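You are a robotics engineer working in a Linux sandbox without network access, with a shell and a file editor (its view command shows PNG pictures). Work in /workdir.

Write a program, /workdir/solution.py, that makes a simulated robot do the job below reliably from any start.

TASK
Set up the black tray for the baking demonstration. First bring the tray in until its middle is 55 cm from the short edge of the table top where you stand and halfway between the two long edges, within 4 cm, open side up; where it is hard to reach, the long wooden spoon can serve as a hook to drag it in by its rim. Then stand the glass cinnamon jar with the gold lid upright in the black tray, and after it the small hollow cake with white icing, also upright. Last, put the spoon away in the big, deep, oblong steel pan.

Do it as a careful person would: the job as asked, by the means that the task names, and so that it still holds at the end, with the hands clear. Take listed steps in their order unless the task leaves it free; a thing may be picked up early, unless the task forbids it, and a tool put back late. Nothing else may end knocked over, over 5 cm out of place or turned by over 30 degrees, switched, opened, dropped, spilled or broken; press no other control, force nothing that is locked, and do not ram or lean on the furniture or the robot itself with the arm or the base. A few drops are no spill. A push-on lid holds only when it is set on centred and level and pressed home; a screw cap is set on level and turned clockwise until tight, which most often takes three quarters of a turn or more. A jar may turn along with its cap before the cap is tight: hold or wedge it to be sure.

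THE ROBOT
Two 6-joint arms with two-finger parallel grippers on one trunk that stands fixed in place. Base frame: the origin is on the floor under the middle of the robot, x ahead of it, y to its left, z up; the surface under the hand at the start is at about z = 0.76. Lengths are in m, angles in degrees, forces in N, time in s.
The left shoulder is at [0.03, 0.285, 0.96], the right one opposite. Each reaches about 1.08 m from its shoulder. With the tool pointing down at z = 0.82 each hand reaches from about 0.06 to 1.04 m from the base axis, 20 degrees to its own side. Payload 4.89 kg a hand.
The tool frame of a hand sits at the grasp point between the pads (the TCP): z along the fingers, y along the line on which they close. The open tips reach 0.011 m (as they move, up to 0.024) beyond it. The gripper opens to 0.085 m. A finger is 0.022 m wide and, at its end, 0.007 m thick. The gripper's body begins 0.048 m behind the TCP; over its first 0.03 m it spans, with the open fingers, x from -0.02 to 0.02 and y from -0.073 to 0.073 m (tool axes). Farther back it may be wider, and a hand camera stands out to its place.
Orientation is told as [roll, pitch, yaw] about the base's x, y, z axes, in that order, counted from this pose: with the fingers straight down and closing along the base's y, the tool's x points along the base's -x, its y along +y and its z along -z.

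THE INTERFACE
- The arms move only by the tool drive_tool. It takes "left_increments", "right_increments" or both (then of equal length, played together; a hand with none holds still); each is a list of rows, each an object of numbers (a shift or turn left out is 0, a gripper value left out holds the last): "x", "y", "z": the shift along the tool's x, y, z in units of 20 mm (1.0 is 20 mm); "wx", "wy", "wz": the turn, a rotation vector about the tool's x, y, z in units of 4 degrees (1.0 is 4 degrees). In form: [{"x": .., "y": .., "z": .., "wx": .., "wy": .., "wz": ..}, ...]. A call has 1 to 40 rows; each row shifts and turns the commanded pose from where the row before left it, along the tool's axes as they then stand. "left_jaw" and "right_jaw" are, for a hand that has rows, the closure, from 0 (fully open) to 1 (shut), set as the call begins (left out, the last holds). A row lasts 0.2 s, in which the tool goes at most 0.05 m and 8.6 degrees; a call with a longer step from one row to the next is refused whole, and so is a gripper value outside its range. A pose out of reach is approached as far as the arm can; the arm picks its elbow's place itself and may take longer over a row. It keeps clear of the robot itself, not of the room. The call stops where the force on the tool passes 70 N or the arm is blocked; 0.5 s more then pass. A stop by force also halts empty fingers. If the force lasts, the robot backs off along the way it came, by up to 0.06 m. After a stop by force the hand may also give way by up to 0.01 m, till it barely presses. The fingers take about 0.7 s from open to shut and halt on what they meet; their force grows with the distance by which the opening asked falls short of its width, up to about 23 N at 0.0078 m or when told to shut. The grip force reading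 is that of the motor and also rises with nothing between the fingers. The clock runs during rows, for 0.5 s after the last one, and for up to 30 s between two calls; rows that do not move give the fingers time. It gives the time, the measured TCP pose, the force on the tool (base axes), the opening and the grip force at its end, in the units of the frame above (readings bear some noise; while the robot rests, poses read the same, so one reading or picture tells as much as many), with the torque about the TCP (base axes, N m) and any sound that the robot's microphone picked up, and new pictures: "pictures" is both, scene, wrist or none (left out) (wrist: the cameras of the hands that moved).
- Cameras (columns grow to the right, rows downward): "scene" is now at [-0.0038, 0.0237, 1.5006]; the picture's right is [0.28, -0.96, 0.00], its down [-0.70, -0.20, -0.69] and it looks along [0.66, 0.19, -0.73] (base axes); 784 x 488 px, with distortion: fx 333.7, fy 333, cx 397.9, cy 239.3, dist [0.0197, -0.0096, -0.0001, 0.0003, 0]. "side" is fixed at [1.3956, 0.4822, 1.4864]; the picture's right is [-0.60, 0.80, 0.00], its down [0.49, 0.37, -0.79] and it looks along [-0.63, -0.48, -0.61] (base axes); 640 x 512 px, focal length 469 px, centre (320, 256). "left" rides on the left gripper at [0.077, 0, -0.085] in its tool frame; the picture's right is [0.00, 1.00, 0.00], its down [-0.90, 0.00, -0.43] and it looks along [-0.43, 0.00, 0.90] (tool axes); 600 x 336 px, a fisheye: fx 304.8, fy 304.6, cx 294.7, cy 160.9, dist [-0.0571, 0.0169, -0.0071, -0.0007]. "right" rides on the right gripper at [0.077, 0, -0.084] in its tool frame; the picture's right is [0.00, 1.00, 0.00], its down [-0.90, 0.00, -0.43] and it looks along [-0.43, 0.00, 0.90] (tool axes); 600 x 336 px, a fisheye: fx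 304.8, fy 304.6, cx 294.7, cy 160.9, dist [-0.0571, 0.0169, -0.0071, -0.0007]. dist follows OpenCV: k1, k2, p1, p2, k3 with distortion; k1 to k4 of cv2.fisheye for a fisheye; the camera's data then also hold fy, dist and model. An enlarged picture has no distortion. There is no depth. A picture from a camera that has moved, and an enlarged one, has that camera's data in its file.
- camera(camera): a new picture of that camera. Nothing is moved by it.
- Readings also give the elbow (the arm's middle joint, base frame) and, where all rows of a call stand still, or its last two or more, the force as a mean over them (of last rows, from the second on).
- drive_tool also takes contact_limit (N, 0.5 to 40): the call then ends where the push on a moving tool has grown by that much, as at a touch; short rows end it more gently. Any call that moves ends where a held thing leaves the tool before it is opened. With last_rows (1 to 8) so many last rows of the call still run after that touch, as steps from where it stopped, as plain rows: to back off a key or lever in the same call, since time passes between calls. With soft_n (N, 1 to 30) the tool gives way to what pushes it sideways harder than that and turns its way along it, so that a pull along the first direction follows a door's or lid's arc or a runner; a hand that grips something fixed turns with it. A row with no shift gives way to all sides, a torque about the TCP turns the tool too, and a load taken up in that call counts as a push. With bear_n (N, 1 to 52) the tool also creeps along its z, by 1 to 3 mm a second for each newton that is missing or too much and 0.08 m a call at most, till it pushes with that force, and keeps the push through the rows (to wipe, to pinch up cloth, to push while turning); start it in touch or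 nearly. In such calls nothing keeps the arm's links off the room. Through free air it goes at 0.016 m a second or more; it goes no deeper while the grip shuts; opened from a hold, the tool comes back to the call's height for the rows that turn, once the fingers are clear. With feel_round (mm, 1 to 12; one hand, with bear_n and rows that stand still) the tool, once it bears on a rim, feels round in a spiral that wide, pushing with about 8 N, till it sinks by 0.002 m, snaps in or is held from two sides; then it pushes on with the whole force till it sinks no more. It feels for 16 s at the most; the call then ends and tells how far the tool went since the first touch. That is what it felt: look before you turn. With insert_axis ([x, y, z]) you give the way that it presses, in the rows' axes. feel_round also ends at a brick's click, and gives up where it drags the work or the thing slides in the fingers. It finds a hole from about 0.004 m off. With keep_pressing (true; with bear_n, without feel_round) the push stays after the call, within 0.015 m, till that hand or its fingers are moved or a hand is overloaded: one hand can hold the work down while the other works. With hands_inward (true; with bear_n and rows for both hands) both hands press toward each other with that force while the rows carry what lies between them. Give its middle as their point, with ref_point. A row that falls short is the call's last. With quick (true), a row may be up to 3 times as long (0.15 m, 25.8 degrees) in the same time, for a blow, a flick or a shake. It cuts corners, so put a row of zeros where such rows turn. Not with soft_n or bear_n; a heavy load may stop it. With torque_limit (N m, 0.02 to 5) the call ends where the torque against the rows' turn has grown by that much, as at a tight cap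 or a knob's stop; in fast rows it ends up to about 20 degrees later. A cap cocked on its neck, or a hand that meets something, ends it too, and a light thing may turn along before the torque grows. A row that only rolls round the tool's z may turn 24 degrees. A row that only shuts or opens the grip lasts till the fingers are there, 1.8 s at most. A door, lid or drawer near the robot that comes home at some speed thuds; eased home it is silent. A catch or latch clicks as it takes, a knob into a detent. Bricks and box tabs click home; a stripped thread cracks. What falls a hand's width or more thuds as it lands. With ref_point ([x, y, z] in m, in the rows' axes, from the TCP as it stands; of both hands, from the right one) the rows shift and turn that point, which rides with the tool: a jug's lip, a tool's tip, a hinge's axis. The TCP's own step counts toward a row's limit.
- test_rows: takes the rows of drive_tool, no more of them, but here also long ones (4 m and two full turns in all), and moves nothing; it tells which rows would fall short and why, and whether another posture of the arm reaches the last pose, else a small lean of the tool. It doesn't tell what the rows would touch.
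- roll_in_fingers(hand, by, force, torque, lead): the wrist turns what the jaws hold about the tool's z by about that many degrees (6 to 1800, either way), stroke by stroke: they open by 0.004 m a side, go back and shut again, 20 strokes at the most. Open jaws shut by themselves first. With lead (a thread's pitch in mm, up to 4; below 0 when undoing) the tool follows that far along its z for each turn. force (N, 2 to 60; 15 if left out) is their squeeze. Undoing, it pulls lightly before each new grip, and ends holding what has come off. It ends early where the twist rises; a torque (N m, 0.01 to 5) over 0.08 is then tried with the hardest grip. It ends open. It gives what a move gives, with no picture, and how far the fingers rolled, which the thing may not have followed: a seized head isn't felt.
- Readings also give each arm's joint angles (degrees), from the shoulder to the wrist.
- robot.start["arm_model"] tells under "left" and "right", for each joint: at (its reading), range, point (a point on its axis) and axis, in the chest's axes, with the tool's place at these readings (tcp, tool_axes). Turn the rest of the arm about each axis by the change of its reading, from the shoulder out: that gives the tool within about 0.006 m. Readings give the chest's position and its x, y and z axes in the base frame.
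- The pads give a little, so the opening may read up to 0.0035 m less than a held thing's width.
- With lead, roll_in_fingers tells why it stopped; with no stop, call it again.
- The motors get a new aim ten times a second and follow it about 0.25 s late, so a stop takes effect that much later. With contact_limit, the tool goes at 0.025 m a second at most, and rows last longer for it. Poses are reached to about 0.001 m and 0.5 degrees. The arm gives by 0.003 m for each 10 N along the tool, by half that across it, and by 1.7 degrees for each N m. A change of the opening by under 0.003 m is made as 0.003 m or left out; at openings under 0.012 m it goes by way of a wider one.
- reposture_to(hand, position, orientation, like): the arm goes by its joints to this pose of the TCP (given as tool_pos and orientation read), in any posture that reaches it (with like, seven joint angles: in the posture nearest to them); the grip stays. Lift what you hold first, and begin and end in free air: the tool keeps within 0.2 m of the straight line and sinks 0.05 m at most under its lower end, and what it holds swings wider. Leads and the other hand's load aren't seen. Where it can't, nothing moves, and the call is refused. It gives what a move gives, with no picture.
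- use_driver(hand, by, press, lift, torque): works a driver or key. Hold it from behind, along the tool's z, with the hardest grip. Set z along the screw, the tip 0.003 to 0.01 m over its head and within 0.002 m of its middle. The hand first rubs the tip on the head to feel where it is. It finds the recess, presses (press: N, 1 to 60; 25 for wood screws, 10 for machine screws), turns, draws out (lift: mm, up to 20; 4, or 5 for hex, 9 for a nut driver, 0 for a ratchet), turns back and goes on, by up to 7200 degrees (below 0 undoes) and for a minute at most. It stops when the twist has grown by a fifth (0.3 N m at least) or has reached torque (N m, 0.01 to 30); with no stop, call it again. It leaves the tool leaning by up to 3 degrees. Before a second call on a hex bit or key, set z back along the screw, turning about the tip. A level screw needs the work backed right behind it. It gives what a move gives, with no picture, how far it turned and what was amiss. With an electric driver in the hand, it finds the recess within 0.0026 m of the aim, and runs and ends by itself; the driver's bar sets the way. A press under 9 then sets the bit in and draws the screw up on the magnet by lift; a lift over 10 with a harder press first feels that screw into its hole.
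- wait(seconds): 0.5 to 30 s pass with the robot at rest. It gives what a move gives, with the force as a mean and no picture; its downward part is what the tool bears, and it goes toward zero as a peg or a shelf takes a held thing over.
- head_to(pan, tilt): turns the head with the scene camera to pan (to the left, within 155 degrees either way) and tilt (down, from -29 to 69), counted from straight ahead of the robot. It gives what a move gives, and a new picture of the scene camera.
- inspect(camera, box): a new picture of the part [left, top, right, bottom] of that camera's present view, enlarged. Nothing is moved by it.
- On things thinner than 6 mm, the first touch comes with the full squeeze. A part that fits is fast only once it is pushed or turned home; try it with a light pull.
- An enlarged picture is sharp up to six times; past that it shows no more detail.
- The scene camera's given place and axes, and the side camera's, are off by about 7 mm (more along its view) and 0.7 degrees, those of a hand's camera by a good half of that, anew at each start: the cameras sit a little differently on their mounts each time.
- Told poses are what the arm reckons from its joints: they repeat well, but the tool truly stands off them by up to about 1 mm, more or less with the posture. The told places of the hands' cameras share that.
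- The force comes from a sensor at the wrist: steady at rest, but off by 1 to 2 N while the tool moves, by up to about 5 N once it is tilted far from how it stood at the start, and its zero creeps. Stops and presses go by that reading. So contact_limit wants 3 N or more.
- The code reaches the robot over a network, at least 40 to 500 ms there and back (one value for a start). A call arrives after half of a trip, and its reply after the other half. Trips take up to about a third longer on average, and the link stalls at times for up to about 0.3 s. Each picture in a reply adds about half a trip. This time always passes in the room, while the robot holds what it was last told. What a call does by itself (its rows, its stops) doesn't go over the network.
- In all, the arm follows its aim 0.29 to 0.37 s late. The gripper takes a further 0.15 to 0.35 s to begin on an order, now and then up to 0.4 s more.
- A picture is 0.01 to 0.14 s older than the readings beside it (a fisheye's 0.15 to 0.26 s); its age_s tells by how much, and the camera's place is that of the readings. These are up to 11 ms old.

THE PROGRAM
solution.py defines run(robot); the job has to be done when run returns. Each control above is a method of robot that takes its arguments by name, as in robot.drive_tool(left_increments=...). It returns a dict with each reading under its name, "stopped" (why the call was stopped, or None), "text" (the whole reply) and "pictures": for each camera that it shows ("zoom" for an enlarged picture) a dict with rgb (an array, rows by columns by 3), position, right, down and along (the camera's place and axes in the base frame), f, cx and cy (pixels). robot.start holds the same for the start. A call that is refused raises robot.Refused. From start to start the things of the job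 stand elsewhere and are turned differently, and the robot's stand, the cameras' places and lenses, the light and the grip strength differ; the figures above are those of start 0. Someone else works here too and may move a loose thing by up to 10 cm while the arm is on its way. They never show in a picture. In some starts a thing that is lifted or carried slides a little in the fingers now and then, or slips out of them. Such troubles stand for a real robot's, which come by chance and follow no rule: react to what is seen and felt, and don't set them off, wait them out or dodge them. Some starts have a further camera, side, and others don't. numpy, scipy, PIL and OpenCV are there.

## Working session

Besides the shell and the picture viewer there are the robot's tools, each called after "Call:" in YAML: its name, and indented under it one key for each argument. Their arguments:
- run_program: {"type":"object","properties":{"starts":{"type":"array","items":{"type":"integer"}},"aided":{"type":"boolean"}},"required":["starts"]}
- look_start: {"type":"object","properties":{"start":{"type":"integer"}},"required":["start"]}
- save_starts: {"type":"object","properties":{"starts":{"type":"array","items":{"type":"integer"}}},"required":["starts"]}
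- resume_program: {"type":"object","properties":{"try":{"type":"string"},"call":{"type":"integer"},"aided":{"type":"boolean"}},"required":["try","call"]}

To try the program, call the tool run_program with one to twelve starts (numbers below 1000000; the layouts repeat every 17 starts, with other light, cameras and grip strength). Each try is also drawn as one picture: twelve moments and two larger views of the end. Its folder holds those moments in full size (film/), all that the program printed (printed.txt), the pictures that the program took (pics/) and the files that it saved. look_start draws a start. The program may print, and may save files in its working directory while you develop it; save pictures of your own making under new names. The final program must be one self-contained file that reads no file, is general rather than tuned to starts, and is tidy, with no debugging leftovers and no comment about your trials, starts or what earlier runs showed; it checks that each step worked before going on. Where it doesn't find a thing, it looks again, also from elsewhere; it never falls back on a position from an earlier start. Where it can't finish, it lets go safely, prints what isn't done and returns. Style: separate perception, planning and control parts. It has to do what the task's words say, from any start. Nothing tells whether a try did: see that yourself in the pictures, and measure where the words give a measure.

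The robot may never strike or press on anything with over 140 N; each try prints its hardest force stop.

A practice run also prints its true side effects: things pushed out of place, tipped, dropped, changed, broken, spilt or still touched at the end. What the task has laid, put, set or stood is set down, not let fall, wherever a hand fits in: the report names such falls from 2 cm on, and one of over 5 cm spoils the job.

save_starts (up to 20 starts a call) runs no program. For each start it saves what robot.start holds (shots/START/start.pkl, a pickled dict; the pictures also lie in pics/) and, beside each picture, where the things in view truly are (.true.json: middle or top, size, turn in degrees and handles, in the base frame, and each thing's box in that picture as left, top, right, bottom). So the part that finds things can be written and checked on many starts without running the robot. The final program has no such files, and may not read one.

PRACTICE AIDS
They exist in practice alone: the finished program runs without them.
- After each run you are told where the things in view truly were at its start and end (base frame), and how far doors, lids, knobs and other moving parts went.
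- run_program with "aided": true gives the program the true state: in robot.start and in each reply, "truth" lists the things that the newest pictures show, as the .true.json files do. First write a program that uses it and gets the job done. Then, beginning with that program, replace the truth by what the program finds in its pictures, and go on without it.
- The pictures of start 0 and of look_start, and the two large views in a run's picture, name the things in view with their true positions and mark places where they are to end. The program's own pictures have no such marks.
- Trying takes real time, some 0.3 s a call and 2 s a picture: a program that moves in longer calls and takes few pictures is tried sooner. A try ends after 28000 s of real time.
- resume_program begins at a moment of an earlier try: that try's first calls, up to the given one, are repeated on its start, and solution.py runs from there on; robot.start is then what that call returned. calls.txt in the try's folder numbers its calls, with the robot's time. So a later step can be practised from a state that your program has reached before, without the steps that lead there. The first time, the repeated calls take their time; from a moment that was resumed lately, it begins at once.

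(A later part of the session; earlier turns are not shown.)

```bash
cd /workdir && cat dev/perception.py
```

```text
# ======================================================================================
# Perception
# ======================================================================================

class Picture:
    """A picture and its camera: turns points in the room into pixels, and pixels into rays."""

    def __init__(self, shot, mount=np.eye(4)):
        axes = Rotation.from_matrix(np.column_stack([shot["right"], shot["down"], shot["along"]])).as_matrix()
        self.told_pose = make_pose(shot["position"], axes)
        self.pose = self.told_pose @ mount
        self.focal = np.array([shot["f"], shot.get("fy", shot["f"])])
        self.centre = np.array([shot["cx"], shot["cy"]])
        k = shot.get("dist", np.zeros(5))
        if shot.get("model") == "fisheye":
            self.angles = a = np.linspace(0, np.radians(60), 200)
            self.radii = a * (1 + k[0] * a ** 2 + k[1] * a ** 4 + k[2] * a ** 6 + k[3] * a ** 8)
        else:
            self.angles = np.linspace(0, np.radians(58), 200)
            r = np.tan(self.angles)
            self.radii = r * (1 + k[0] * r ** 2 + k[1] * r ** 4 + k[4] * r ** 6)
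        self.rgb = np.asarray(shot["rgb"], np.float32)
        self.tones = tones_of(self.rgb)
        self.clear = np.ones(self.rgb.shape[:2], np.float32)

    def pixels(self, points):
        local = (points - place_of(self.pose)) @ self.pose[:3, :3]
        off_axis = np.hypot(local[..., 0], local[..., 1]) + 1e-9
        radius = np.interp(np.arctan2(off_axis, local[..., 2]), self.angles, self.radii, right=9.0)
        return local[..., :2] * (radius / off_axis)[..., None] * self.focal + self.centre

    def on_table(self, pixels, mount):
        """Where the pixels' rays meet the table, if the camera sits so on its mount."""
        pose = self.told_pose @ mount
        xy = (pixels - self.centre) / self.focal
        radius = np.linalg.norm(xy, axis=-1, keepdims=True) + 1e-9
        angle = np.interp(radius, self.radii, self.angles)
        rays = np.concatenate([xy / radius * np.sin(angle), np.cos(angle)], -1) @ pose[:3, :3].T
        return place_of(pose) + rays * ((TABLE_Z - pose[2, 3]) / rays[:, 2:])

    def pixel_size(self, point):
        return np.linalg.norm(point - place_of(self.pose)) / self.focal[0]

    def sample(self, image, points):
        """An image's values where the points show, and whether they are in clear view."""
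        pixels = self.pixels(points).astype(np.float32).reshape(-1, points.shape[-2], 2)
        values = cv2.remap(image, pixels, None, cv2.INTER_LINEAR, borderMode=cv2.BORDER_REPLICATE)
        clear = cv2.remap(self.clear, pixels, None, cv2.INTER_NEAREST)
        return values.reshape(points.shape[:-1]), clear.reshape(points.shape[:-1])

    def hide(self, points):
        """Leaves the area that the points span out of what is looked at."""
        pixels = np.clip(self.pixels(points), -500, 1500).astype(np.int32)
        cv2.fillConvexPoly(self.clear, cv2.convexHull(pixels), 0.0)

    def hide_thing(self, name, pose):
        shape = SHAPES[name]
        self.hide(apply(pose, np.vstack([outline(shape, z, inset=-0.004)[0] for z in (-0.004, shape.height + 0.004)])))

    def hide_fingers(self, tool, opening):
        pad = opening / 2
        tip = list(product((-0.014, 0.014), (pad - 0.003, pad + 0.014), (-0.04, 0.021 - pad / 5)))
        links = list(product((-0.02, 0.021), (pad - 0.003, pad + 0.032), (-0.06, -0.024 - pad / 6)))
        for part, side in product((tip, links + [(0.021, 0.065, pad / 4 - 0.06)]), (-1, 1)):
            self.hide(apply(tool, np.array(part) * (1, side, 1)))


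def tones_of(rgb):
    """Maps of the shades that tell the things apart, scaled so that a faint edge is a step of 1."""
    pixels = rgb[::4, ::4].reshape(-1, 3)
    greys = pixels[(pixels.min(1) > 0.72 * pixels.max(1)) & (pixels[:, 1] > 70) & (pixels.max(1) < 250)]
    cast = np.median(greys / greys[:, 1:2], 0) if len(greys) > 200 else np.ones(3, np.float32)
    rgb = rgb / cast
    red, green, blue = np.moveaxis(rgb, -1, 0)
    return {"dark": np.log(275 / ((red + green + blue) / 3 + 20)) / 0.2,
            "pale": np.maximum(2 * rgb.min(-1) - rgb.max(-1), 0) / 20,
            "tan": np.maximum(green - blue - 0.35 * (red - green), 0) / 8}


def level_grid(frame, xs, ys, height=0.0):
    """A grid of points (rows along ys, columns along xs) at a height in a frame."""
    x, y = np.meshgrid(xs, ys)
    return apply(frame, np.stack([x, y, np.full(x.shape, height)], -1))


def peak_offset(before, at, after):
    """Where a parabola through three evenly spaced values has its top, in steps from the middle one."""
    return 0.5 * (after - before) / np.maximum(2 * at - before - after, 1e-6)


# ---- how the hand cameras sit ----

def matching_speckles(first, second, table, step=0.001, patch=16, search=30):
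    """Pairs of pixels that show the same spot of the table top in two pictures."""
    points = level_grid(table, np.arange(-0.04, 0.7, step), np.arange(-0.37, 0.37, step))
    views, clear = zip(*(p.sample(p.tones["dark"], points) for p in (first, second)))
    views = [view - cv2.GaussianBlur(view, (0, 0), 5) for view in views]
    shared = cv2.erode(clear[0] * clear[1], np.ones((41, 41)))
    reach, pairs = patch + search, []
    for row, column in product(*(range(reach, size - reach, 25) for size in shared.shape)):
        if shared[row, column]:
            likeness = cv2.matchTemplate(views[1][row - reach:row + reach + 1, column - reach:column + reach + 1],
                                         views[0][row - patch:row + patch + 1, column - patch:column + patch + 1],
                                         cv2.TM_CCOEFF_NORMED)
            _, best, _, (x, y) = cv2.minMaxLoc(likeness)
            if best > 0.6 and 0 < min(x, y) and max(x, y) < 2 * search:
                shift = (x - search + peak_offset(*likeness[y, x - 1:x + 2]),
                         y - search + peak_offset(*likeness[y - 1:y + 2, x]))
                pairs.append([points[row, column], points[row, column] + step * table[:3, :2] @ shift])
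    pairs = np.reshape(pairs, (-1, 2, 3))
    return first.pixels(pairs[:, 0]), second.pixels(pairs[:, 1])


def find_mount(pictures, table):
    """How a hand camera truly sits on its mount: so that its pictures agree on the table's speckles."""
    matches = [(a, b, *matching_speckles(a, b, table)) for a, b in combinations(pictures, 2)]

    def mount(errors):          # in units of what is usual
        return make_pose(0.004 * errors[:3], Rotation.from_rotvec(0.4 * errors[3:], degrees=True).as_matrix())

    def apart(errors):          # in mm
        return 1000 * np.concatenate([a.on_table(in_a, mount(errors)) - b.on_table(in_b, mount(errors))
                                      for a, b, in_a, in_b in matches])[:, :2]

    errors = np.zeros(6)
    for tolerance in (20.0, 5.0, 2.0, 1.0, 1.0):      # matches on things that stand on the table drop out
        trust = 0.4 / (1 + (apart(errors) ** 2).sum(1, keepdims=True) / tolerance ** 2)
        errors = least_squares(lambda e: np.append(trust * apart(e), e), errors).x
    return mount(errors)


# ---- how the things look ----

# A level edge of a thing; its normals point to the side that has less of the tone. The edges of a wall's
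# face have a facing: their normals point towards the camera (1) or away (-1), offset from the wall's middle.
Edge = namedtuple("Edge", "tone weight points normals facing offset", defaults=(0, 0.0))
# Level points at which a thing shows at least so much of a tone.
Patch = namedtuple("Patch", "tone least points")
# step: the grain of a wide search; period: the turn after which the thing looks the same (0: any);
# sure: the score from which a match counts.
Look = namedtuple("Look", "edges patch step period sure")
Sighting = namedtuple("Sighting", "pose score share")       # share: how much of the edges was in view


def oval(x, half_length, half_width, z):
    ring = direction(np.arange(0, 360, 2.0))
    normals = ring / (half_length, half_width, 1)
    return ring * (half_length, half_width, 0) + (x, 0, z), normals / np.linalg.norm(normals, axis=1, keepdims=True)


def lines(*segments):
    """Straight edges ((x, y), (x, y), z), each with its normal to the right."""
    points, normals = [], []
    for a, b, z in segments:
        along = np.subtract(b, a)
        n = int(np.linalg.norm(along) / 0.001)
        points.append(np.linspace((*a, z), (*b, z), n))
        normals.append(np.tile((along[1], -along[0], 0) / np.linalg.norm(along), (n, 1)))
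    return np.vstack(points), np.vstack(normals)


def rim(name, z, inset=0.0):
    return outline(SHAPES[name], z, 0.001, inset)


SIDE = TABLE_WIDTH / 2
LOOKS = {
    "table": Look([Edge("pale", 0.6, *lines(((0, -SIDE), (1.0, -SIDE), 0), ((1.0, SIDE), (0, SIDE), 0))),
                   Edge("pale", 0.4, *lines(((0, SIDE), (0, -SIDE), 0)))],
                  Patch("pale", 3.0, lines(*(((x, -0.31), (x, 0.31), 0) for x in (0.015, 0.04, 0.35)))[0]),
                  0.012, 360, 0.35),
    "tray": Look([Edge("dark", 0.6, *rim("tray", 0.059, 0.002), -1, 0.002), Edge("dark", 0.4, *rim("tray", 0.005, 0.002), 1, 0.002)],
                 Patch("dark", 4.5, rim("tray", 0.05, 0.008)[0]), 0.008, 180, 0.40),
    "jar": Look([Edge("tan", 1.0, *oval(0, 0.0267, 0.0267, 0.095))],
                Patch("tan", 2.5, oval(0, 0.017, 0.017, 0.095)[0]), 0.003, 0, 0.47),
    "cake": Look([Edge("dark", 0.75, *oval(0, 0.0223, 0.0223, 0.085)), Edge("pale", 0.25, *oval(0, 0.029, 0.029, 0.082))],
                 Patch("dark", 3.5, oval(0, 0.015, 0.015, 0.085)[0]), 0.003, 0, 0.43),
    "spoon": Look([Edge("tan", 0.5, *oval(0.108, 0.042, 0.024, 0.013)),
                   Edge("tan", 0.5, *lines(((-0.147, -0.005), (0.06, -0.005), 0.006),
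                                           ((0.06, 0.005), (-0.147, 0.005), 0.006)))],
                  Patch("tan", 2.0, oval(0.108, 0.025, 0.012, 0.01)[0]), 0.004, 360, 0.44),
    "pan": Look([Edge("dark", 0.6, *rim("pan", 0.104, 0.001), -1, -0.002), Edge("dark", 0.4, *rim("pan", 0.007, 0.002), 1, 0.002)],
                Patch("pale", 5.0, oval(0, 0.08, 0.05, 0.007)[0]), 0.005, 180, 0.36),
    "tub": Look([Edge("pale", 1.0, *rim("tub", 0.066))], Patch("pale", 6.0, rim("tub", 0.066, 0.02)[0]), 0.005, 90, 0.50),
}


# ---- finding them ----

def level_view(picture, tone, points, step):
    """A tone as it shows at the points of a level grid, and which of them are in clear view."""
    grain = step / picture.pixel_size(points.mean((0, 1)))
    view, clear = picture.sample(cv2.GaussianBlur(picture.tones[tone], (0, 0), 0.4 * grain), points)
    view = cv2.GaussianBlur(view * clear, (0, 0), 0.8) / (cv2.GaussianBlur(clear, (0, 0), 0.8) + 1e-6)
    return view, cv2.erode(clear, np.ones((3, 3)))[..., None]


def evidence(pictures, mark, points, step):
    """What the pictures hold at the points of a level grid for an edge, or against a patch.

    For an edge that is the way in which its tone falls off, with a length below 1.
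    """
    total, seen = 0.0, 0.0
    for picture in pictures:
        view, clear = level_view(picture, mark.tone, points, step)
        if isinstance(mark, Edge):
            fall = -2.5 * np.stack(np.gradient(view)[::-1], -1)
            total += clear * fall / (np.linalg.norm(fall, axis=-1, keepdims=True) + 1)
        else:
            total += clear * np.clip(2 * (view[..., None] / mark.least - 1), -1, 0)
        seen += clear
    return (total / np.maximum(seen, 1)).astype(np.float32)


def stencil(mark, yaw, camera, step, half):
    """An edge or patch, turned by yaw and spread on a grid that reaches half (x, y) steps from its origin."""
    turn = level_pose(0, 0, 0, yaw)[:2, :2]
    places, values = mark.points[:, :2] @ turn.T, np.ones((len(mark.points), 1))
    if isinstance(mark, Edge):
        normals = mark.normals[:, :2] @ turn.T
        if mark.facing:
            normals *= mark.facing * np.sign(((camera - places) * normals).sum(1, keepdims=True))
        places, values = places + mark.offset * normals, mark.weight * normals
    places = places / step + half
    image = np.zeros((2 * half[1] + 1, 2 * half[0] + 1, values.shape[1]), np.float32)
    for corner in product((0, 1), repeat=2):
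        cell = np.floor(places).astype(int) + corner
        np.add.at(image, (cell[:, 1], cell[:, 0]), values * (1 - np.abs(places - cell)).prod(1)[:, None])
    return image / len(places)


def match(pictures, marks, around, reach, step, yaws, count=1):
    """The poses within reach (x, y) of a pose, in its plane, at which the marks fit best, with their scores."""
    cells = np.ceil(np.multiply(reach, (1 / step, 1 / step))).astype(int)
    scores = np.zeros((len(yaws), 2 * cells[1] + 1, 2 * cells[0] + 1), np.float32)
    camera = place_of(inverse(around) @ pictures[0].pose)[:2]
    for mark in marks:
        half = np.abs(apply(level_pose(0, 0, 0, yaws), mark.points[::5])).max((0, 1))[:2]
        half = np.ceil((half + 0.008) / step).astype(int) + 1
        points = level_grid(around, *(step * np.arange(-n, n + 1) for n in cells + half), mark.points[0, 2])
        field = evidence(pictures, mark, points, step)
        scores += [cv2.matchTemplate(field, stencil(mark, yaw, camera, step, half), cv2.TM_CCORR) for yaw in yaws]
    padded, found = np.pad(scores, 1, mode="edge"), []
    for _ in range(count):
        k, row, column = np.unravel_index(np.argmax(scores), scores.shape)
        near = padded[k:k + 3, row:row + 3, column:column + 3]
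        yaw = np.interp(k + peak_offset(*near[:, 1, 1]), np.arange(len(yaws)), yaws)
        x, y = step * (np.clip([peak_offset(*near[1, 1]), peak_offset(*near[1, :, 1])], -1, 1) + (column, row) - cells)
        found.append((around @ level_pose(x, y, 0, yaw), float(near[1, 1, 1])))
        scores[:, max(row - 3, 0):row + 4, max(column - 3, 0):column + 4] = -1
    return found


def share_in_view(pictures, look, pose):
    shares = [np.max([p.sample(p.clear, apply(pose, edge.points))[1] for p in pictures], 0).mean()
              for edge in look.edges]
    return np.average(shares, weights=[edge.weight for edge in look.edges])


def find(pictures, look, around, reach, turn=180.0):
    """Searches within reach (x, y) and turn of a pose, first coarsely and then finely."""
    radius = max(np.abs(edge.points[:, :2]).max() for edge in look.edges)

    def yaws(step, turn):
        turn = min(turn, look.period / 2)
        return np.linspace(-turn, turn, 2 * int(np.ceil(np.radians(turn) * radius / step / 1.6)) + 1)

    marks = look.edges + [look.patch]
    rough = match(pictures, marks, around, reach, look.step, yaws(look.step, turn), count=3)
    fine = max(look.step / 5, 0.8 * min(p.pixel_size(place_of(rough[0][0])) for p in pictures))
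    slack = np.degrees(1.5 * look.step / radius)
    pose, score = max((match(pictures, marks, pose, 1.5 * look.step, fine, yaws(fine, slack))[0]
                       for pose, score in rough if score > rough[0][1] - 0.12), key=lambda found: found[1])
    share = share_in_view(pictures, look, pose)
    return Sighting(pose, score / max(share, 0.15), share)
```

```bash
cd /workdir && cat dev/job.py
```

```text
# ======================================================================================
# The job
# ======================================================================================

VIEW_DISTANCES = {"tray": 0.37, "pan": 0.34, "spoon": 0.31, "tub": 0.33, "jar": 0.28, "cake": 0.28}
# along and across the table, the camera's distance, and the hand's heading counted from the table's length
SURVEY_VIEWS = ((0.26, 0.14, 0.35, -75), (0.12, 0.0, 0.45, 0), (0.42, 0.0, 0.47, 0), (0.30, -0.02, 0.33, 75))
HOMES = {"jar": "tray", "cake": "tray", "spoon": "pan"}
TRAY_TOLERANCE = 0.018
TRIES = 6


class Scene:
    """Knows where the table and the things are, and moves head and hands to see them."""

    def __init__(self, robot):
        self.robot = robot
        self.hands = [Hand(robot, side) for side in ("left", "right")]
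        self.mounts = {hand.side: np.eye(4) for hand in self.hands}
        self.table, self.overview, self.things = None, None, {}

    def on_table(self, along, across=0.0):
        return self.table @ level_pose(along, across, 0.0)

    def park(self, but=None):
        for hand in self.hands:
            if hand is not but and gap(hand.pose, hand.arm.rest_pose()) > 0.01:
                hand.travel(hand.arm.rest_pose(), self.things, OPEN)

    def head_picture(self, pan=0.0):
        self.park()
        return Picture(self.robot.head_to(pan=pan, tilt=50.0)["pictures"]["scene"])

    def hand_picture(self, hand):
        picture = Picture(hand.take_picture(), self.mounts[hand.side])
        picture.hide_fingers(hand.pose, hand.opening)
        return picture

    def view(self, target, distance, hands, heading=None):
        """A picture of a point, by whichever of the hands sees it best; None if it is beyond them."""
        merit, pose, hand = max(((*plan_view(hand.arm, target, self.things, hand.pose, distance, heading), hand)
                                 for hand in hands), key=lambda view: view[0])
        if not np.isfinite(merit):
            return None
        self.park(but=hand)
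        hand.travel(pose, self.things, OPEN)
        return self.hand_picture(hand)

    def find_table(self):
        """The table from the head camera: its pose lies in the middle of the near edge, x along it."""
        for pan in (0.0, 35.0, -35.0):
            self.overview, self.pan = self.head_picture(pan), pan
            seen = find([self.overview], LOOKS["table"], level_pose(0.35, 0.0), (0.3, 0.5), 80)
            if seen.score > LOOKS["table"].sure and seen.share > 0.8:
                self.table = seen.pose
                return
        raise Trouble("the table wasn't found")

    def survey(self):
        """Each hand looks at the table from several sides, to learn how its camera sits and where the edges are."""
        pictures = []
        for hand in self.hands:
            views = [self.view(place_of(self.on_table(along, across)), distance, [hand], yaw_of(self.table) + turn)
                     for along, across, distance, turn in SURVEY_VIEWS]
            views = [picture for picture in views if picture]
            self.mounts[hand.side] = find_mount(views, self.table)
            for picture in views:
                picture.pose = picture.told_pose @ self.mounts[hand.side]
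            pictures += views
        seen = find(pictures, LOOKS["table"], self.table, 0.05, 3)
        if seen.score < LOOKS["table"].sure:
            raise Trouble("the table's edges weren't found")
        self.table = seen.pose

    def settled(self, name, pose):
        """The pose at the height of whatever is under it."""
        under = [holder for holder in ("tray", "pan") if name in HOMES and self.holds(holder, place_of(pose))]
        return level_pose(*place_of(pose)[:2], TABLE_Z + sum(SHAPES[holder].floor for holder in under), yaw_of(pose))

    def holds(self, holder, points):
        if holder not in self.things:
            return False
        local = apply(inverse(self.things[holder]), np.reshape(points, (-1, 3)))
        return bool((outline_distance(SHAPES[holder], local[:, :2]) < 0).all())

    def guesses(self, name):
        """Places to look for a thing, the likeliest first."""
        def from_head():
            return find([self.overview], LOOKS[name], self.on_table(0.55), (0.55, SIDE)).pose

        yield self.things[name] if name in self.things else from_head()
        self.overview = self.head_picture(self.pan)
        yield from_head()
        for along, across in product((0.15, 0.42, 0.69, 0.96), (-0.16, 0.16)):
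            yield self.on_table(along, across)

    def locate(self, name, effort=None):
        """Finds a thing with a hand camera, from right above it as far as the arms allow."""
        for guess in islice(self.guesses(name), effort):
            for _ in range(3):
                guess = self.settled(name, guess)
                picture = self.view(middle_of(name, guess), VIEW_DISTANCES[name], self.hands)
                seen = picture and find([picture], LOOKS[name], guess, 0.17)
                if not seen or seen.score < 0.8 * LOOKS[name].sure or seen.share < 0.4:
                    break
                if gap(seen.pose, guess) < 0.05 and seen.score > LOOKS[name].sure:
                    self.things[name] = self.settled(name, seen.pose)
                    return self.things[name]
                guess = seen.pose
        raise Trouble(f"the {name} wasn't found")

    def confirm(self, name, picture):
        """Whether a picture shows the thing where it was; its pose is then brought up to date."""
        known, look = self.things[name], LOOKS[name]
        seen = find([picture], look, known, 0.12, 15)
        if gap(seen.pose, known) > 0.012:
            seen = find([picture], look, known, 0.0, 0)
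            if seen.score < look.sure or seen.share < 0.15 or gap(seen.pose, known) > 0.012:
                return False
        elif seen.score < 0.6 * look.sure:
            return False
        self.things[name] = seen.pose
        return True


class Job:
    def __init__(self, robot):
        self.scene = Scene(robot)
        self.things, self.hands = self.scene.things, self.scene.hands

    def get_ready(self):
        self.scene.find_table()
        self.scene.survey()
        with suppress(Trouble):
            self.scene.locate("tub", effort=1)      # it only matters as something to keep clear of
        for name in ("pan", "spoon", "jar", "cake"):
            self.scene.locate(name)

    def choose(self, what, plan_for):
        """The better of the two hands' plans, and that hand; the other one is put out of the way."""
        plan = best_of(plan_for(hand.arm) for hand in self.hands)
        if plan is None:
            raise Trouble(f"neither hand can {what}")
        hand = next(hand for hand in self.hands if hand.side == plan.side)
        self.scene.park(but=hand)
        return plan, hand

    def reach(self, hand, name, grip, opening):
        """Brings the open fingers round a thing, looking twice on the way whether it is still there."""
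        offset = place_of(grip) - place_of(self.things[name])
        hand.travel(backed(grip, APPROACH), self.things, opening)
        try:
            for distance in (0.055, 0.0):
                if not self.scene.confirm(name, self.scene.hand_picture(hand)):
                    raise Trouble(f"the {name} isn't where it was")
                grip = make_pose(place_of(self.things[name]) + offset, grip[:3, :3])
                if distance:
                    hand.go(backed(grip, distance))
            if hand.feel(grip, force=5.0) > 0.005:
                raise Trouble(f"the fingers touched something on their way to the {name}")
        except Trouble:
            hand.follow(backed(grip, APPROACH))
            raise

    def let_go(self, hand, opening, distance):
        hand.set_opening(opening)
        hand.follow([shifted(hand.pose, 0.015 * UP), backed(shifted(hand.pose, 0.015 * UP), distance)])

    # ---- the tray ----

    def tray_is_in(self):
        return gap(self.scene.locate("tray"), self.scene.on_table(TRAY_GOAL)) < TRAY_TOLERANCE

    def bring_tray_in(self):
        goal = place_of(self.scene.on_table(TRAY_GOAL))
        riders = [name for name in HOMES if self.scene.holds("tray", place_of(self.things[name]))]
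        plan, hand = self.choose("draw the tray in", lambda arm: plan_drag(arm, self.things, goal, riders))
        tray = self.things["tray"]
        self.reach(hand, "tray", plan.grip, PINCH_OPENING)
        try:
            hand.set_opening(0.0)
            if not 0.001 < hand.opening < 0.012:
                raise Trouble("the fingers didn't get hold of the tray's rim")
            path, start = drag_path(hand.pose, tray, plan.target), hand.pose
            hand.follow(np.concatenate([shifted(path, 0.003 * UP), path[-1:]]), DRAG)
            for name in riders + ["tray"]:
                self.things[name] = self.scene.settled(name, hand.pose @ inverse(start) @ self.things[name])
        finally:
            self.let_go(hand, PINCH_OPENING, 0.06)

    # ---- jar, cake and spoon ----

    def is_home(self, name):
        pose = self.scene.locate(name)
        return self.scene.holds(HOMES[name], place_of(pose))

    def spots(self, name):
        return pan_spots(self.things["pan"]) if name == "spoon" else tray_spots(self.things["tray"])

    def put_home(self, name):
        plan, hand = self.choose(f"put the {name} in the {HOMES[name]}",
                                 lambda arm: plan_transfer(arm, name, self.things, self.spots(name)))
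        opening = PINCH_OPENING if name == "spoon" else OPEN
        self.reach(hand, name, plan.grip, opening)
        origin = self.things[name]
        load = Load(hand, name, origin)
        try:
            load.grasp()
            spot = self.carry_over(load, plan.target)
            load.set_down(spot)
        except Trouble:
            if load.is_held():
                with suppress(Trouble):
                    load.carry(origin, self.things)
                    load.set_down(origin)
            raise
        finally:
            self.things[name] = self.scene.settled(name, load.pose)
            self.let_go(hand, opening if name != "spoon" else 0.03, 0.085 if name != "spoon" else 0.13)

    def carry_over(self, load, spot):
        """Carries the load to above its spot, and looks whether its home is still there; returns the spot."""
        home = HOMES[load.name]
        in_home = inverse(self.things[home]) @ spot
        load.carry(spot, self.things)
        picture = self.scene.hand_picture(load.hand)
        if load.name == "spoon":
            load.note_slide(picture)
        picture.hide_thing(load.name, load.pose)
        if not self.scene.confirm(home, picture):
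            raise Trouble(f"the {home} isn't where it was")
        return self.things[home] @ in_home

    # ---- the whole ----

    def steps(self):
        """What is to be done, in order: its words, the check and the deed."""
        return [("bring the tray in", self.tray_is_in, self.bring_tray_in)] + [
            (f"put the {name} in the {home}", partial(self.is_home, name), partial(self.put_home, name))
            for name, home in HOMES.items()]

    def see_to(self, words, is_done, do):
        """Does a step until a look shows it done; returns whether anything had to be done."""
        for tries in range(TRIES + 1):
            try:
                if is_done():
                    return tries > 0
                if tries < TRIES:
                    do()
            except Trouble as trouble:
                print(f"While trying to {words}: {trouble}.")
        raise Trouble(f"it took too many tries to {words}")

    def carry_out(self):
        self.left_to_do = [words for words, _, _ in self.steps()]
        self.get_ready()
        for _ in range(3):
            worked = False
            for i, step in enumerate(self.steps()):
                self.left_to_do = [words for words, _, _ in self.steps()[i:]]
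                worked |= self.see_to(*step)
            self.left_to_do = []
            if not worked:
                break


def run(robot):
    job = Job(robot)
    try:
        job.carry_out()
        print("The tray is in, jar and cake stand in it, and the spoon lies in the pan.")
    except (Trouble, robot.Refused) as trouble:
        print(f"Giving up: {trouble}. Not done: {'; '.join(job.left_to_do)}.")
    with suppress(Trouble, robot.Refused):
        job.scene.park()
```

```bash
cd /workdir && cat dev/planning.py
```

```text
# ======================================================================================
# Planning
# ======================================================================================

OPEN = 0.085                # the widest opening of the fingers
PINCH_OPENING = 0.044       # the opening with which a rim or a handle is approached
APPROACH = 0.10             # how far back from a grip the hand waits and looks
CAMERA_IN_TOOL = np.array([0.077, 0.0, -0.085])
CAMERA_LOOKS = np.array([-0.43, 0.0, 0.903])
LEAST_ROOM = 0.004          # no plan passes closer than this to anything
AMPLE_ROOM = 0.03


def hand_spheres(opening):
    """Spheres (x, y, z, radius in the tool frame) that cover wrist, gripper and hand camera."""
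    spheres = [(0, 0, z, 0.047) for z in (-0.27, -0.23, -0.19, -0.15)]
    spheres += [(0, 0, -0.118, 0.042), (0, 0, -0.09, 0.036), (0, 0, -0.068, 0.02)]
    spheres += [(0.08, 0, -0.095, 0.028), (0.05, 0, -0.115, 0.025)]
    for side in (-1, 1):
        pad = opening / 2 + 0.005
        spheres += [(0, side * pad, z, 0.009) for z in (0.008, -0.008)]
        spheres += [(0, side * (pad + 0.007), -0.026, 0.012), (0, side * (0.024 + 0.3 * opening), -0.046, 0.016),
                    (0, side * (0.04 + 0.18 * opening), -0.066, 0.02), (0, side * 0.035, -0.088, 0.024)]
    return np.array(spheres)


def cover_points(name):
    """Points on a thing's surface, in its own frame, for keeping it clear of others."""
    shape = SHAPES[name]
    return np.vstack([outline(shape, z, 0.02)[0] for z in (0.0, shape.height / 2, shape.height)])


def distance_to(name, pose, points):
    """Signed distance of points from a thing; an open thing counts with its walls only."""
    shape = SHAPES[name]
    local = (points - place_of(pose)) @ pose[:3, :3]
    across = outline_distance(shape, local[..., :2])
    if shape.floor:
        across = np.abs(across + WALL / 2) - WALL / 2
    along = np.abs(local[..., 2] - shape.height / 2) - shape.height / 2
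    return np.hypot(np.maximum(across, 0), np.maximum(along, 0)) + np.minimum(np.maximum(across, along), 0)


def room_from(things, points, radii=0.0):
    """The least free room between spheres (..., n, 3) and the given things."""
    room = np.full(points.shape[:-2], np.inf)
    for name, pose in things.items():
        room = np.minimum(room, (distance_to(name, pose, points) - radii).min(-1))
    return room


def without(things, *names):
    return {name: pose for name, pose in things.items() if name not in names}


class Arm:
    """Kinematics of one arm. The left one is worked out as the mirror image of a right one."""

    JOINTS = [0, 1, 3, 4, 5, 6]     # those of the seven readings that move

    def __init__(self, side, start):
        model = start["arm_model"][side]
        self.side = side
        self.mirror = np.array([1.0, -1.0 if side == "left" else 1.0, 1.0])
        points = (np.array(model["point"]) + start["chest position"]) * self.mirror
        tcp = (np.array(model["tcp"]) + start["chest position"]) * self.mirror
        across = direction(model["at"][0] + 90.0)
        in_plane = points - np.outer(points @ across, across)
        self.base = points[0]
        self.upper = np.linalg.norm(in_plane[3] - in_plane[1])
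        self.fore = np.linalg.norm(in_plane[4] - in_plane[3])
        self.wrist = abs((points[6] - points[5]) @ (np.array(model["axis"][5]) * self.mirror))
        self.upper_offset = (points[1] - self.base) @ across
        self.wrist_offset = (points[5] - self.base) @ across
        self.hand = (tcp - points[5]) @ (np.array(model["tool_axes"][2]) * self.mirror)
        self.limits = np.array(model["range"])[self.JOINTS] + [8.0, -8.0]
        self.limits[2, 0] = 6.0             # the elbow may come nearly straight
        self.limits[4] = 25.0, 155.0        # away from the wrist's singular postures

    def _links(self, joints):
        """Sideways axis, elbow, end of the forearm and wrist axis (mirrored frame)."""
        q = np.radians(joints)
        ahead, across = direction(joints[..., 0]), direction(joints[..., 0] + 90)

        def leaning(angle):
            return np.sin(angle)[..., None] * ahead + np.cos(angle)[..., None] * UP

        elbow = self.base + self.upper * leaning(q[..., 1])
        forearm_end = elbow + self.fore * leaning(q[..., 1] + q[..., 2])
        return across, elbow, forearm_end, leaning(q[..., 1] + q[..., 2] - q[..., 3] + np.pi / 2)

    def pose_at(self, joints):
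        across, _, forearm_end, axis = self._links(joints)
        swing, roll = np.radians(joints[..., 4:5] - 90), np.radians(joints[..., 5:6])
        z = np.cos(swing) * np.cross(across, axis) - np.sin(swing) * across
        x = -np.cos(roll) * axis - np.sin(roll) * np.cross(z, axis)
        tcp = forearm_end + self.wrist_offset * across + self.wrist * axis + self.hand * z
        x, z = x * self.mirror, z * self.mirror
        return make_pose(tcp * self.mirror, np.stack([x, np.cross(z, x), z], -1))

    def joints_for(self, poses):
        """Joint angles with the elbow up; a pose out of reach gets a straight elbow, beyond its limit."""
        x, z = poses[..., :3, 0] * self.mirror, poses[..., :3, 2] * self.mirror
        centre = place_of(poses) * self.mirror - self.hand * z - self.base
        radius = np.maximum(np.hypot(centre[..., 0], centre[..., 1]), self.wrist_offset)
        heading = np.degrees(np.arctan2(centre[..., 1], centre[..., 0]) - np.arcsin(self.wrist_offset / radius))
        ahead, across = direction(heading), direction(heading + 90)
        swing = -np.arcsin(np.clip((z * across).sum(-1), -1, 1))
        lean = np.arctan2((z * ahead).sum(-1), -z[..., 2])
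        axis = np.cos(lean)[..., None] * ahead + np.sin(lean)[..., None] * UP
        end = centre - self.wrist * axis
        out, up = (end * ahead).sum(-1), end[..., 2]
        cosine = (out ** 2 + up ** 2 - self.upper ** 2 - self.fore ** 2) / (2 * self.upper * self.fore)
        elbow = np.arccos(np.clip(cosine, -1, 1))
        shoulder = np.arctan2(out, up) - np.arctan2(self.fore * np.sin(elbow), self.upper + self.fore * np.cos(elbow))
        roll = np.arctan2(-(x * np.cross(z, axis)).sum(-1), -(x * axis).sum(-1))
        angles = np.degrees([shoulder, elbow, shoulder + elbow + lean, swing + np.pi / 2, roll])
        return np.stack([heading, *angles], -1)

    def spheres(self, joints, poses, opening):
        """Centres and radii of spheres that cover the arm from the elbow on."""
        across, elbow, end, axis = self._links(joints)
        links = [(elbow + k * self.upper_offset * across, 0.065) for k in (0.0, 0.5, 1.0)]
        links += [(elbow + k * (end - elbow), 0.05) for k in np.linspace(0.15, 1.0, 8)]
        links += [(end + k * self.wrist_offset * across, 0.05) for k in (-0.15, 0.35, 0.7)]
        links += [(end + self.wrist_offset * across + k * axis, 0.05) for k in (-0.025, 0.02, 0.06)]
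        hand = hand_spheres(opening)
        centres = np.stack([centre for centre, _ in links], -2) * self.mirror
        return (np.concatenate([centres, apply(poses, hand[:, :3])], -2),
                np.concatenate([[radius for _, radius in links], hand[:, 3]]))

    def merit(self, paths, things, opening):
        """How good each path (..., steps, 4, 4) is: 0 at best, minus infinity where it can't be done."""
        joints = self.joints_for(paths)
        slack = np.minimum(joints - self.limits[:, 0], self.limits[:, 1] - joints).min(-2)
        jump = np.abs(np.diff(joints, axis=-2)).max((-1, -2), initial=0.0)
        possible = (slack.min(-1) > 0) & (jump < 60)
        merit = np.full(possible.shape, -np.inf)
        centres, radii = self.spheres(joints[possible], paths[possible], opening)
        bulky = radii > 0.01                # the finger tips alone may come down to the table
        over_table = (centres[..., bulky, 2] - radii[bulky]).min(-1) - TABLE_Z
        room = np.minimum(room_from(things, centres, radii), over_table).min(-1)
        cramped = np.maximum(1 - room / AMPLE_ROOM, 0) ** 2
        strained = (np.maximum(1 - slack[possible] / [10, 10, 20, 10, 15, 10], 0) ** 2).sum(-1)
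        merit[possible] = np.where(room > LEAST_ROOM, -3 * cramped - strained, -np.inf)
        return merit

    def rest_pose(self):
        """High at the arm's own side, out of the head camera's view of the table."""
        return self.pose_at(np.array([-28.0, -15.0, 100.0, 85.0, 90.0, 0.0]))

    def free_way(self, start, goal, things, opening):
        """Legs (arrays of poses) through free air, even in the joints; by a raised posture if need be."""
        first, last = self.joints_for(start), self.joints_for(goal)

        def raised(joints):
            return np.array([joints[0], min(joints[1], 15.0), 85.0, min(joints[1], 15.0) + 85.0, 90.0, joints[5]])

        def leg(a, b):
            return a + np.linspace(0, 1, 41)[:, None] * (b - a)

        def room(joints):
            centres, radii = self.spheres(joints, self.pose_at(joints), opening)
            over_table = (centres[..., 2] - radii).min(-1) - TABLE_Z
            return np.minimum(room_from(things, centres, radii), over_table)

        wanted = min(AMPLE_ROOM, room(np.array([first, last])).min() - 0.002)
        ways = [[leg(first, last)], [leg(first, raised(first)), leg(raised(first), last)],
                [leg(first, raised(last)), leg(raised(last), last)],
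                [leg(first, raised(first)), leg(raised(first), raised(last)), leg(raised(last), last)]]
        way = max(ways, key=lambda legs: min(wanted, *(room(joints).min() for joints in legs)))
        return [self.pose_at(joints) for joints in way]


def approach_path(grips):
    """Poses from the waiting place in to each grip."""
    return np.stack([backed(grips, d) for d in np.linspace(APPROACH, 0, 5)], -3)


def turned_about(pose, pivot, shift, angle, fractions):
    """The path of a pose that is turned about an upright axis through pivot while it is shifted."""
    fractions = np.asarray(fractions, float)
    moved = pivot + fractions[:, None] * shift
    return level_pose(*moved.T, fractions * angle) @ shifted(pose, -pivot)


def plan_view(arm, target, things, now, distance=0.30, heading=None):
    """A tool pose from which the hand camera looks down on a point; returns (merit, pose)."""
    headings, tilts, ranges = grid(np.arange(-180, 180, 15.0), np.arange(-60, 31, 10.0),
                                   distance * np.array([0.85, 1.0, 1.2]))
    poses = tool_pose(np.zeros(3), headings, tilts)
    looks = poses[:, :3, :3] @ CAMERA_LOOKS
    poses = shifted(poses, target - ranges[:, None] * looks - poses[:, :3, :3] @ CAMERA_IN_TOOL)
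    slant = np.degrees(np.arccos(-looks[:, 2]))
    merit = arm.merit(poses[:, None], things, OPEN) - (slant / 30) ** 2 - 3 * np.abs(ranges / distance - 1)
    merit -= np.abs(arm.joints_for(poses) - arm.joints_for(now)).max(-1) / 300
    if heading is not None:
        merit -= np.abs(wrap(headings - heading)) / 20
    best = np.argmax(merit)
    return merit[best], poses[best]


Plan = namedtuple("Plan", "merit side grip target")     # target: where the thing is to end


def best_of(plans):
    return max((plan for plan in plans if plan and np.isfinite(plan.merit)),
               key=lambda plan: plan.merit, default=None)


def drag_path(tool, tray, target, steps=9):
    """The tool's path that slides the tray to the target pose."""
    return turned_about(tool, place_of(tray), place_of(target) - place_of(tray),
                        wrap(yaw_of(target) - yaw_of(tray)), np.linspace(0, 1, steps))


def rim_grips(tray):
    """Pinches of the tray's wall, and what each one costs."""
    shape = SHAPES["tray"]
    walls, along, flips, tilts = grid(np.arange(4), [-0.7, -0.35, 0.0, 0.35, 0.7], [0, 180],
                                      [-50.0, -35.0, -18.0, 0.0, 18.0, 35.0])
    out = np.where(walls % 2, shape.width, shape.length) / 2 - WALL / 2
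    along = along * np.where(walls % 2, shape.length, shape.width) / 2
    places = direction(90.0 * walls) * out[:, None] + direction(90.0 * walls + 90) * along[:, None]
    places[:, 2] = shape.height - 0.02 + np.abs(tilts) / 4000
    return tray @ tool_pose(places, 90.0 * walls + 90 + flips, tilts), np.abs(tilts) / 40 + np.abs(along) * 12


def plan_drag(arm, things, goal, passengers=()):
    """Where to pinch the tray and how it is to stand at the goal point."""
    tray, others = things["tray"], without(things, "tray", *passengers)
    grips, cost = rim_grips(tray)
    reach = arm.merit(approach_path(grips), things, PINCH_OPENING) - cost
    plans = []
    for turn in (0, -15, 15, -30, 30, -45, 45):
        target = level_pose(goal[0], goal[1], tray[2, 3], yaw_of(tray) + turn)
        room = room_from(others, apply(drag_path(tray, tray, target)[1:], cover_points("tray")))
        if room.min() < min(LEAST_ROOM, room_from(others, apply(tray, cover_points("tray")))):
            continue
        paths = drag_path(np.eye(4), tray, target) @ grips[:, None]
        paths = np.concatenate([paths, backed(paths[:, -1:], 0.06)], 1)
        merit = reach + arm.merit(paths, others, PINCH_OPENING) - abs(turn) / 30
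        merit -= 3 * max(1 - room[-1] / 0.05, 0) ** 2 + 3 * max(1 - room.min() / AMPLE_ROOM, 0) ** 2
        best = np.argmax(merit)
        plans.append(Plan(merit[best], arm.side, grips[best], target))
    return best_of(plans)


def body_grips(name, pose):
    """Grips across a jar or cake that stands or lies, and what each one costs."""
    height = SHAPES[name].height
    if is_upright(pose):
        headings, tilts, short = grid(np.arange(-180, 180, 10.0), [-66, -58, -50, -40, -28, -15, 0, 15, 28],
                                      [0.0, 0.008])
        places = place_of(pose) + (height - 0.028) * UP
        places = places - (short * np.sign(tilts))[:, None] * direction(headings)
        return tool_pose(places, headings, tilts), np.abs(tilts) / 50 + short * 150
    to_foot = np.degrees(np.arctan2(-pose[1, 2], -pose[0, 2]))
    flips, tilts = grid([1, -1], [25.0, 35.0, 45.0, 55.0])
    place = place_of(pose) + pose[:3, 2] * height * 0.62 + 0.003 * UP
    return tool_pose(place, to_foot + 90 * (1 - flips), tilts * flips), np.abs(tilts - 40) / 30


def spoon_grips(spoon):
    """Pinches of the handle near the spoon's balance point, with the hand camera towards the bowl."""
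    along, tilts = grid([-0.03, -0.01, 0.012, 0.03], [-30.0, -15.0, 0.0, 15.0])
    grips = tool_pose(along[:, None] * direction(0.0), 180.0, tilts)
    lowest = 0.024 * np.cos(np.radians(tilts)) + 0.011 * np.abs(np.sin(np.radians(tilts)))
    return spoon @ shifted(grips, (lowest + 0.0015)[:, None] * UP), np.abs(tilts) / 15 + np.abs(along - 0.012) * 20


def tray_spots(tray):
    """Upright poses on the tray's floor, well away from its walls, and what each one costs."""
    x, y, yaws = grid([-0.08, -0.06, 0.06, 0.08], [-0.035, 0.0, 0.035], np.arange(-180, 180, 15.0))
    return tray @ level_pose(x, y, SHAPES["tray"].floor, yaws), np.abs(y) * 8 + (np.abs(x) - 0.06) * 10


def pan_spots(pan):
    """The spoon fits flat in the pan only from corner to corner."""
    yaws = np.array([35.5, -35.5, 144.5, -144.5])
    return pan @ level_pose(0.0, 0.0, SHAPES["pan"].floor, yaws), np.zeros(len(yaws))


def carry_legs(name, start, target, things):
    """A thing's way up, across and down: three arrays of its poses, no higher than they need be."""
    centre = make_pose([0, 0, SHAPES[name].height / 2])
    points = cover_points(name)
    for lift in np.arange(0.085, 0.17, 0.02):
        level = TABLE_Z + lift + SHAPES[name].height / 2
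        a, b = (shifted(pose @ centre, (level - middle_of(name, pose)[2]) * UP) for pose in (start, target))
        across = between(a, b, np.linspace(0, 1, 17)) @ inverse(centre)
        if room_from(things, apply(across, points)).min() > 0.02:
            break
    steps = np.linspace(0, 1, 5)
    return between(start, across[0], steps), across, between(across[-1], target, steps)


def plan_set_down(arm, name, held, tool, spots, things, opening):
    """The best spot for a thing whose pose in the tool frame is held; returns (merit, spot)."""
    poses, cost = spots
    others, to_tool = without(things, name), inverse(held)
    tools = poses @ to_tool
    descents = np.stack([shifted(tools, rise * UP) for rise in (0.09, 0.06, 0.03, 0.0)], 1)
    merit = arm.merit(descents, others, opening) - cost
    if name != "spoon":
        room = room_from(others, apply(poses, cover_points(name)))
        merit -= np.where(room > 0.012, 3 * np.maximum(1 - room / 0.04, 0) ** 2, np.inf)
    merit -= np.abs(arm.joints_for(tools) - arm.joints_for(tool)).max(-1) / 150
    best = -np.inf, None
    for i in np.argsort(-merit)[:6]:
        if merit[i] > best[0]:
            path = np.concatenate(carry_legs(name, tool @ held, poses[i], others)) @ to_tool
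            total = merit[i] + arm.merit(path[None], others, opening)[0] / 2
            best = max(best, (total, poses[i]), key=lambda pair: pair[0])
    return best


def plan_transfer(arm, name, things, spots):
    """How to grip a thing so that it can be set down at one of the spots."""
    pose = things[name]
    grips, cost = spoon_grips(pose) if name == "spoon" else body_grips(name, pose)
    opening = PINCH_OPENING if name == "spoon" else OPEN
    merit = arm.merit(approach_path(grips), without(things, name), opening) - cost
    merit -= np.abs(arm.joints_for(grips)[:, 5]) / 400
    best, tried = None, {}
    for i in np.argsort(-merit):
        if not merit[i] > (best.merit + 0.3 if best else -np.inf):
            break
        kind = round(grips[i, 2, 0], 2), arm.joints_for(grips[i])[5] > 0
        tried[kind] = tried.get(kind, 0) + 1
        if tried[kind] <= 3:
            after, spot = plan_set_down(arm, name, inverse(grips[i]) @ pose, grips[i], spots, things, opening)
            best = best_of([best, Plan(merit[i] + after, arm.side, grips[i], spot)])
    return best
```

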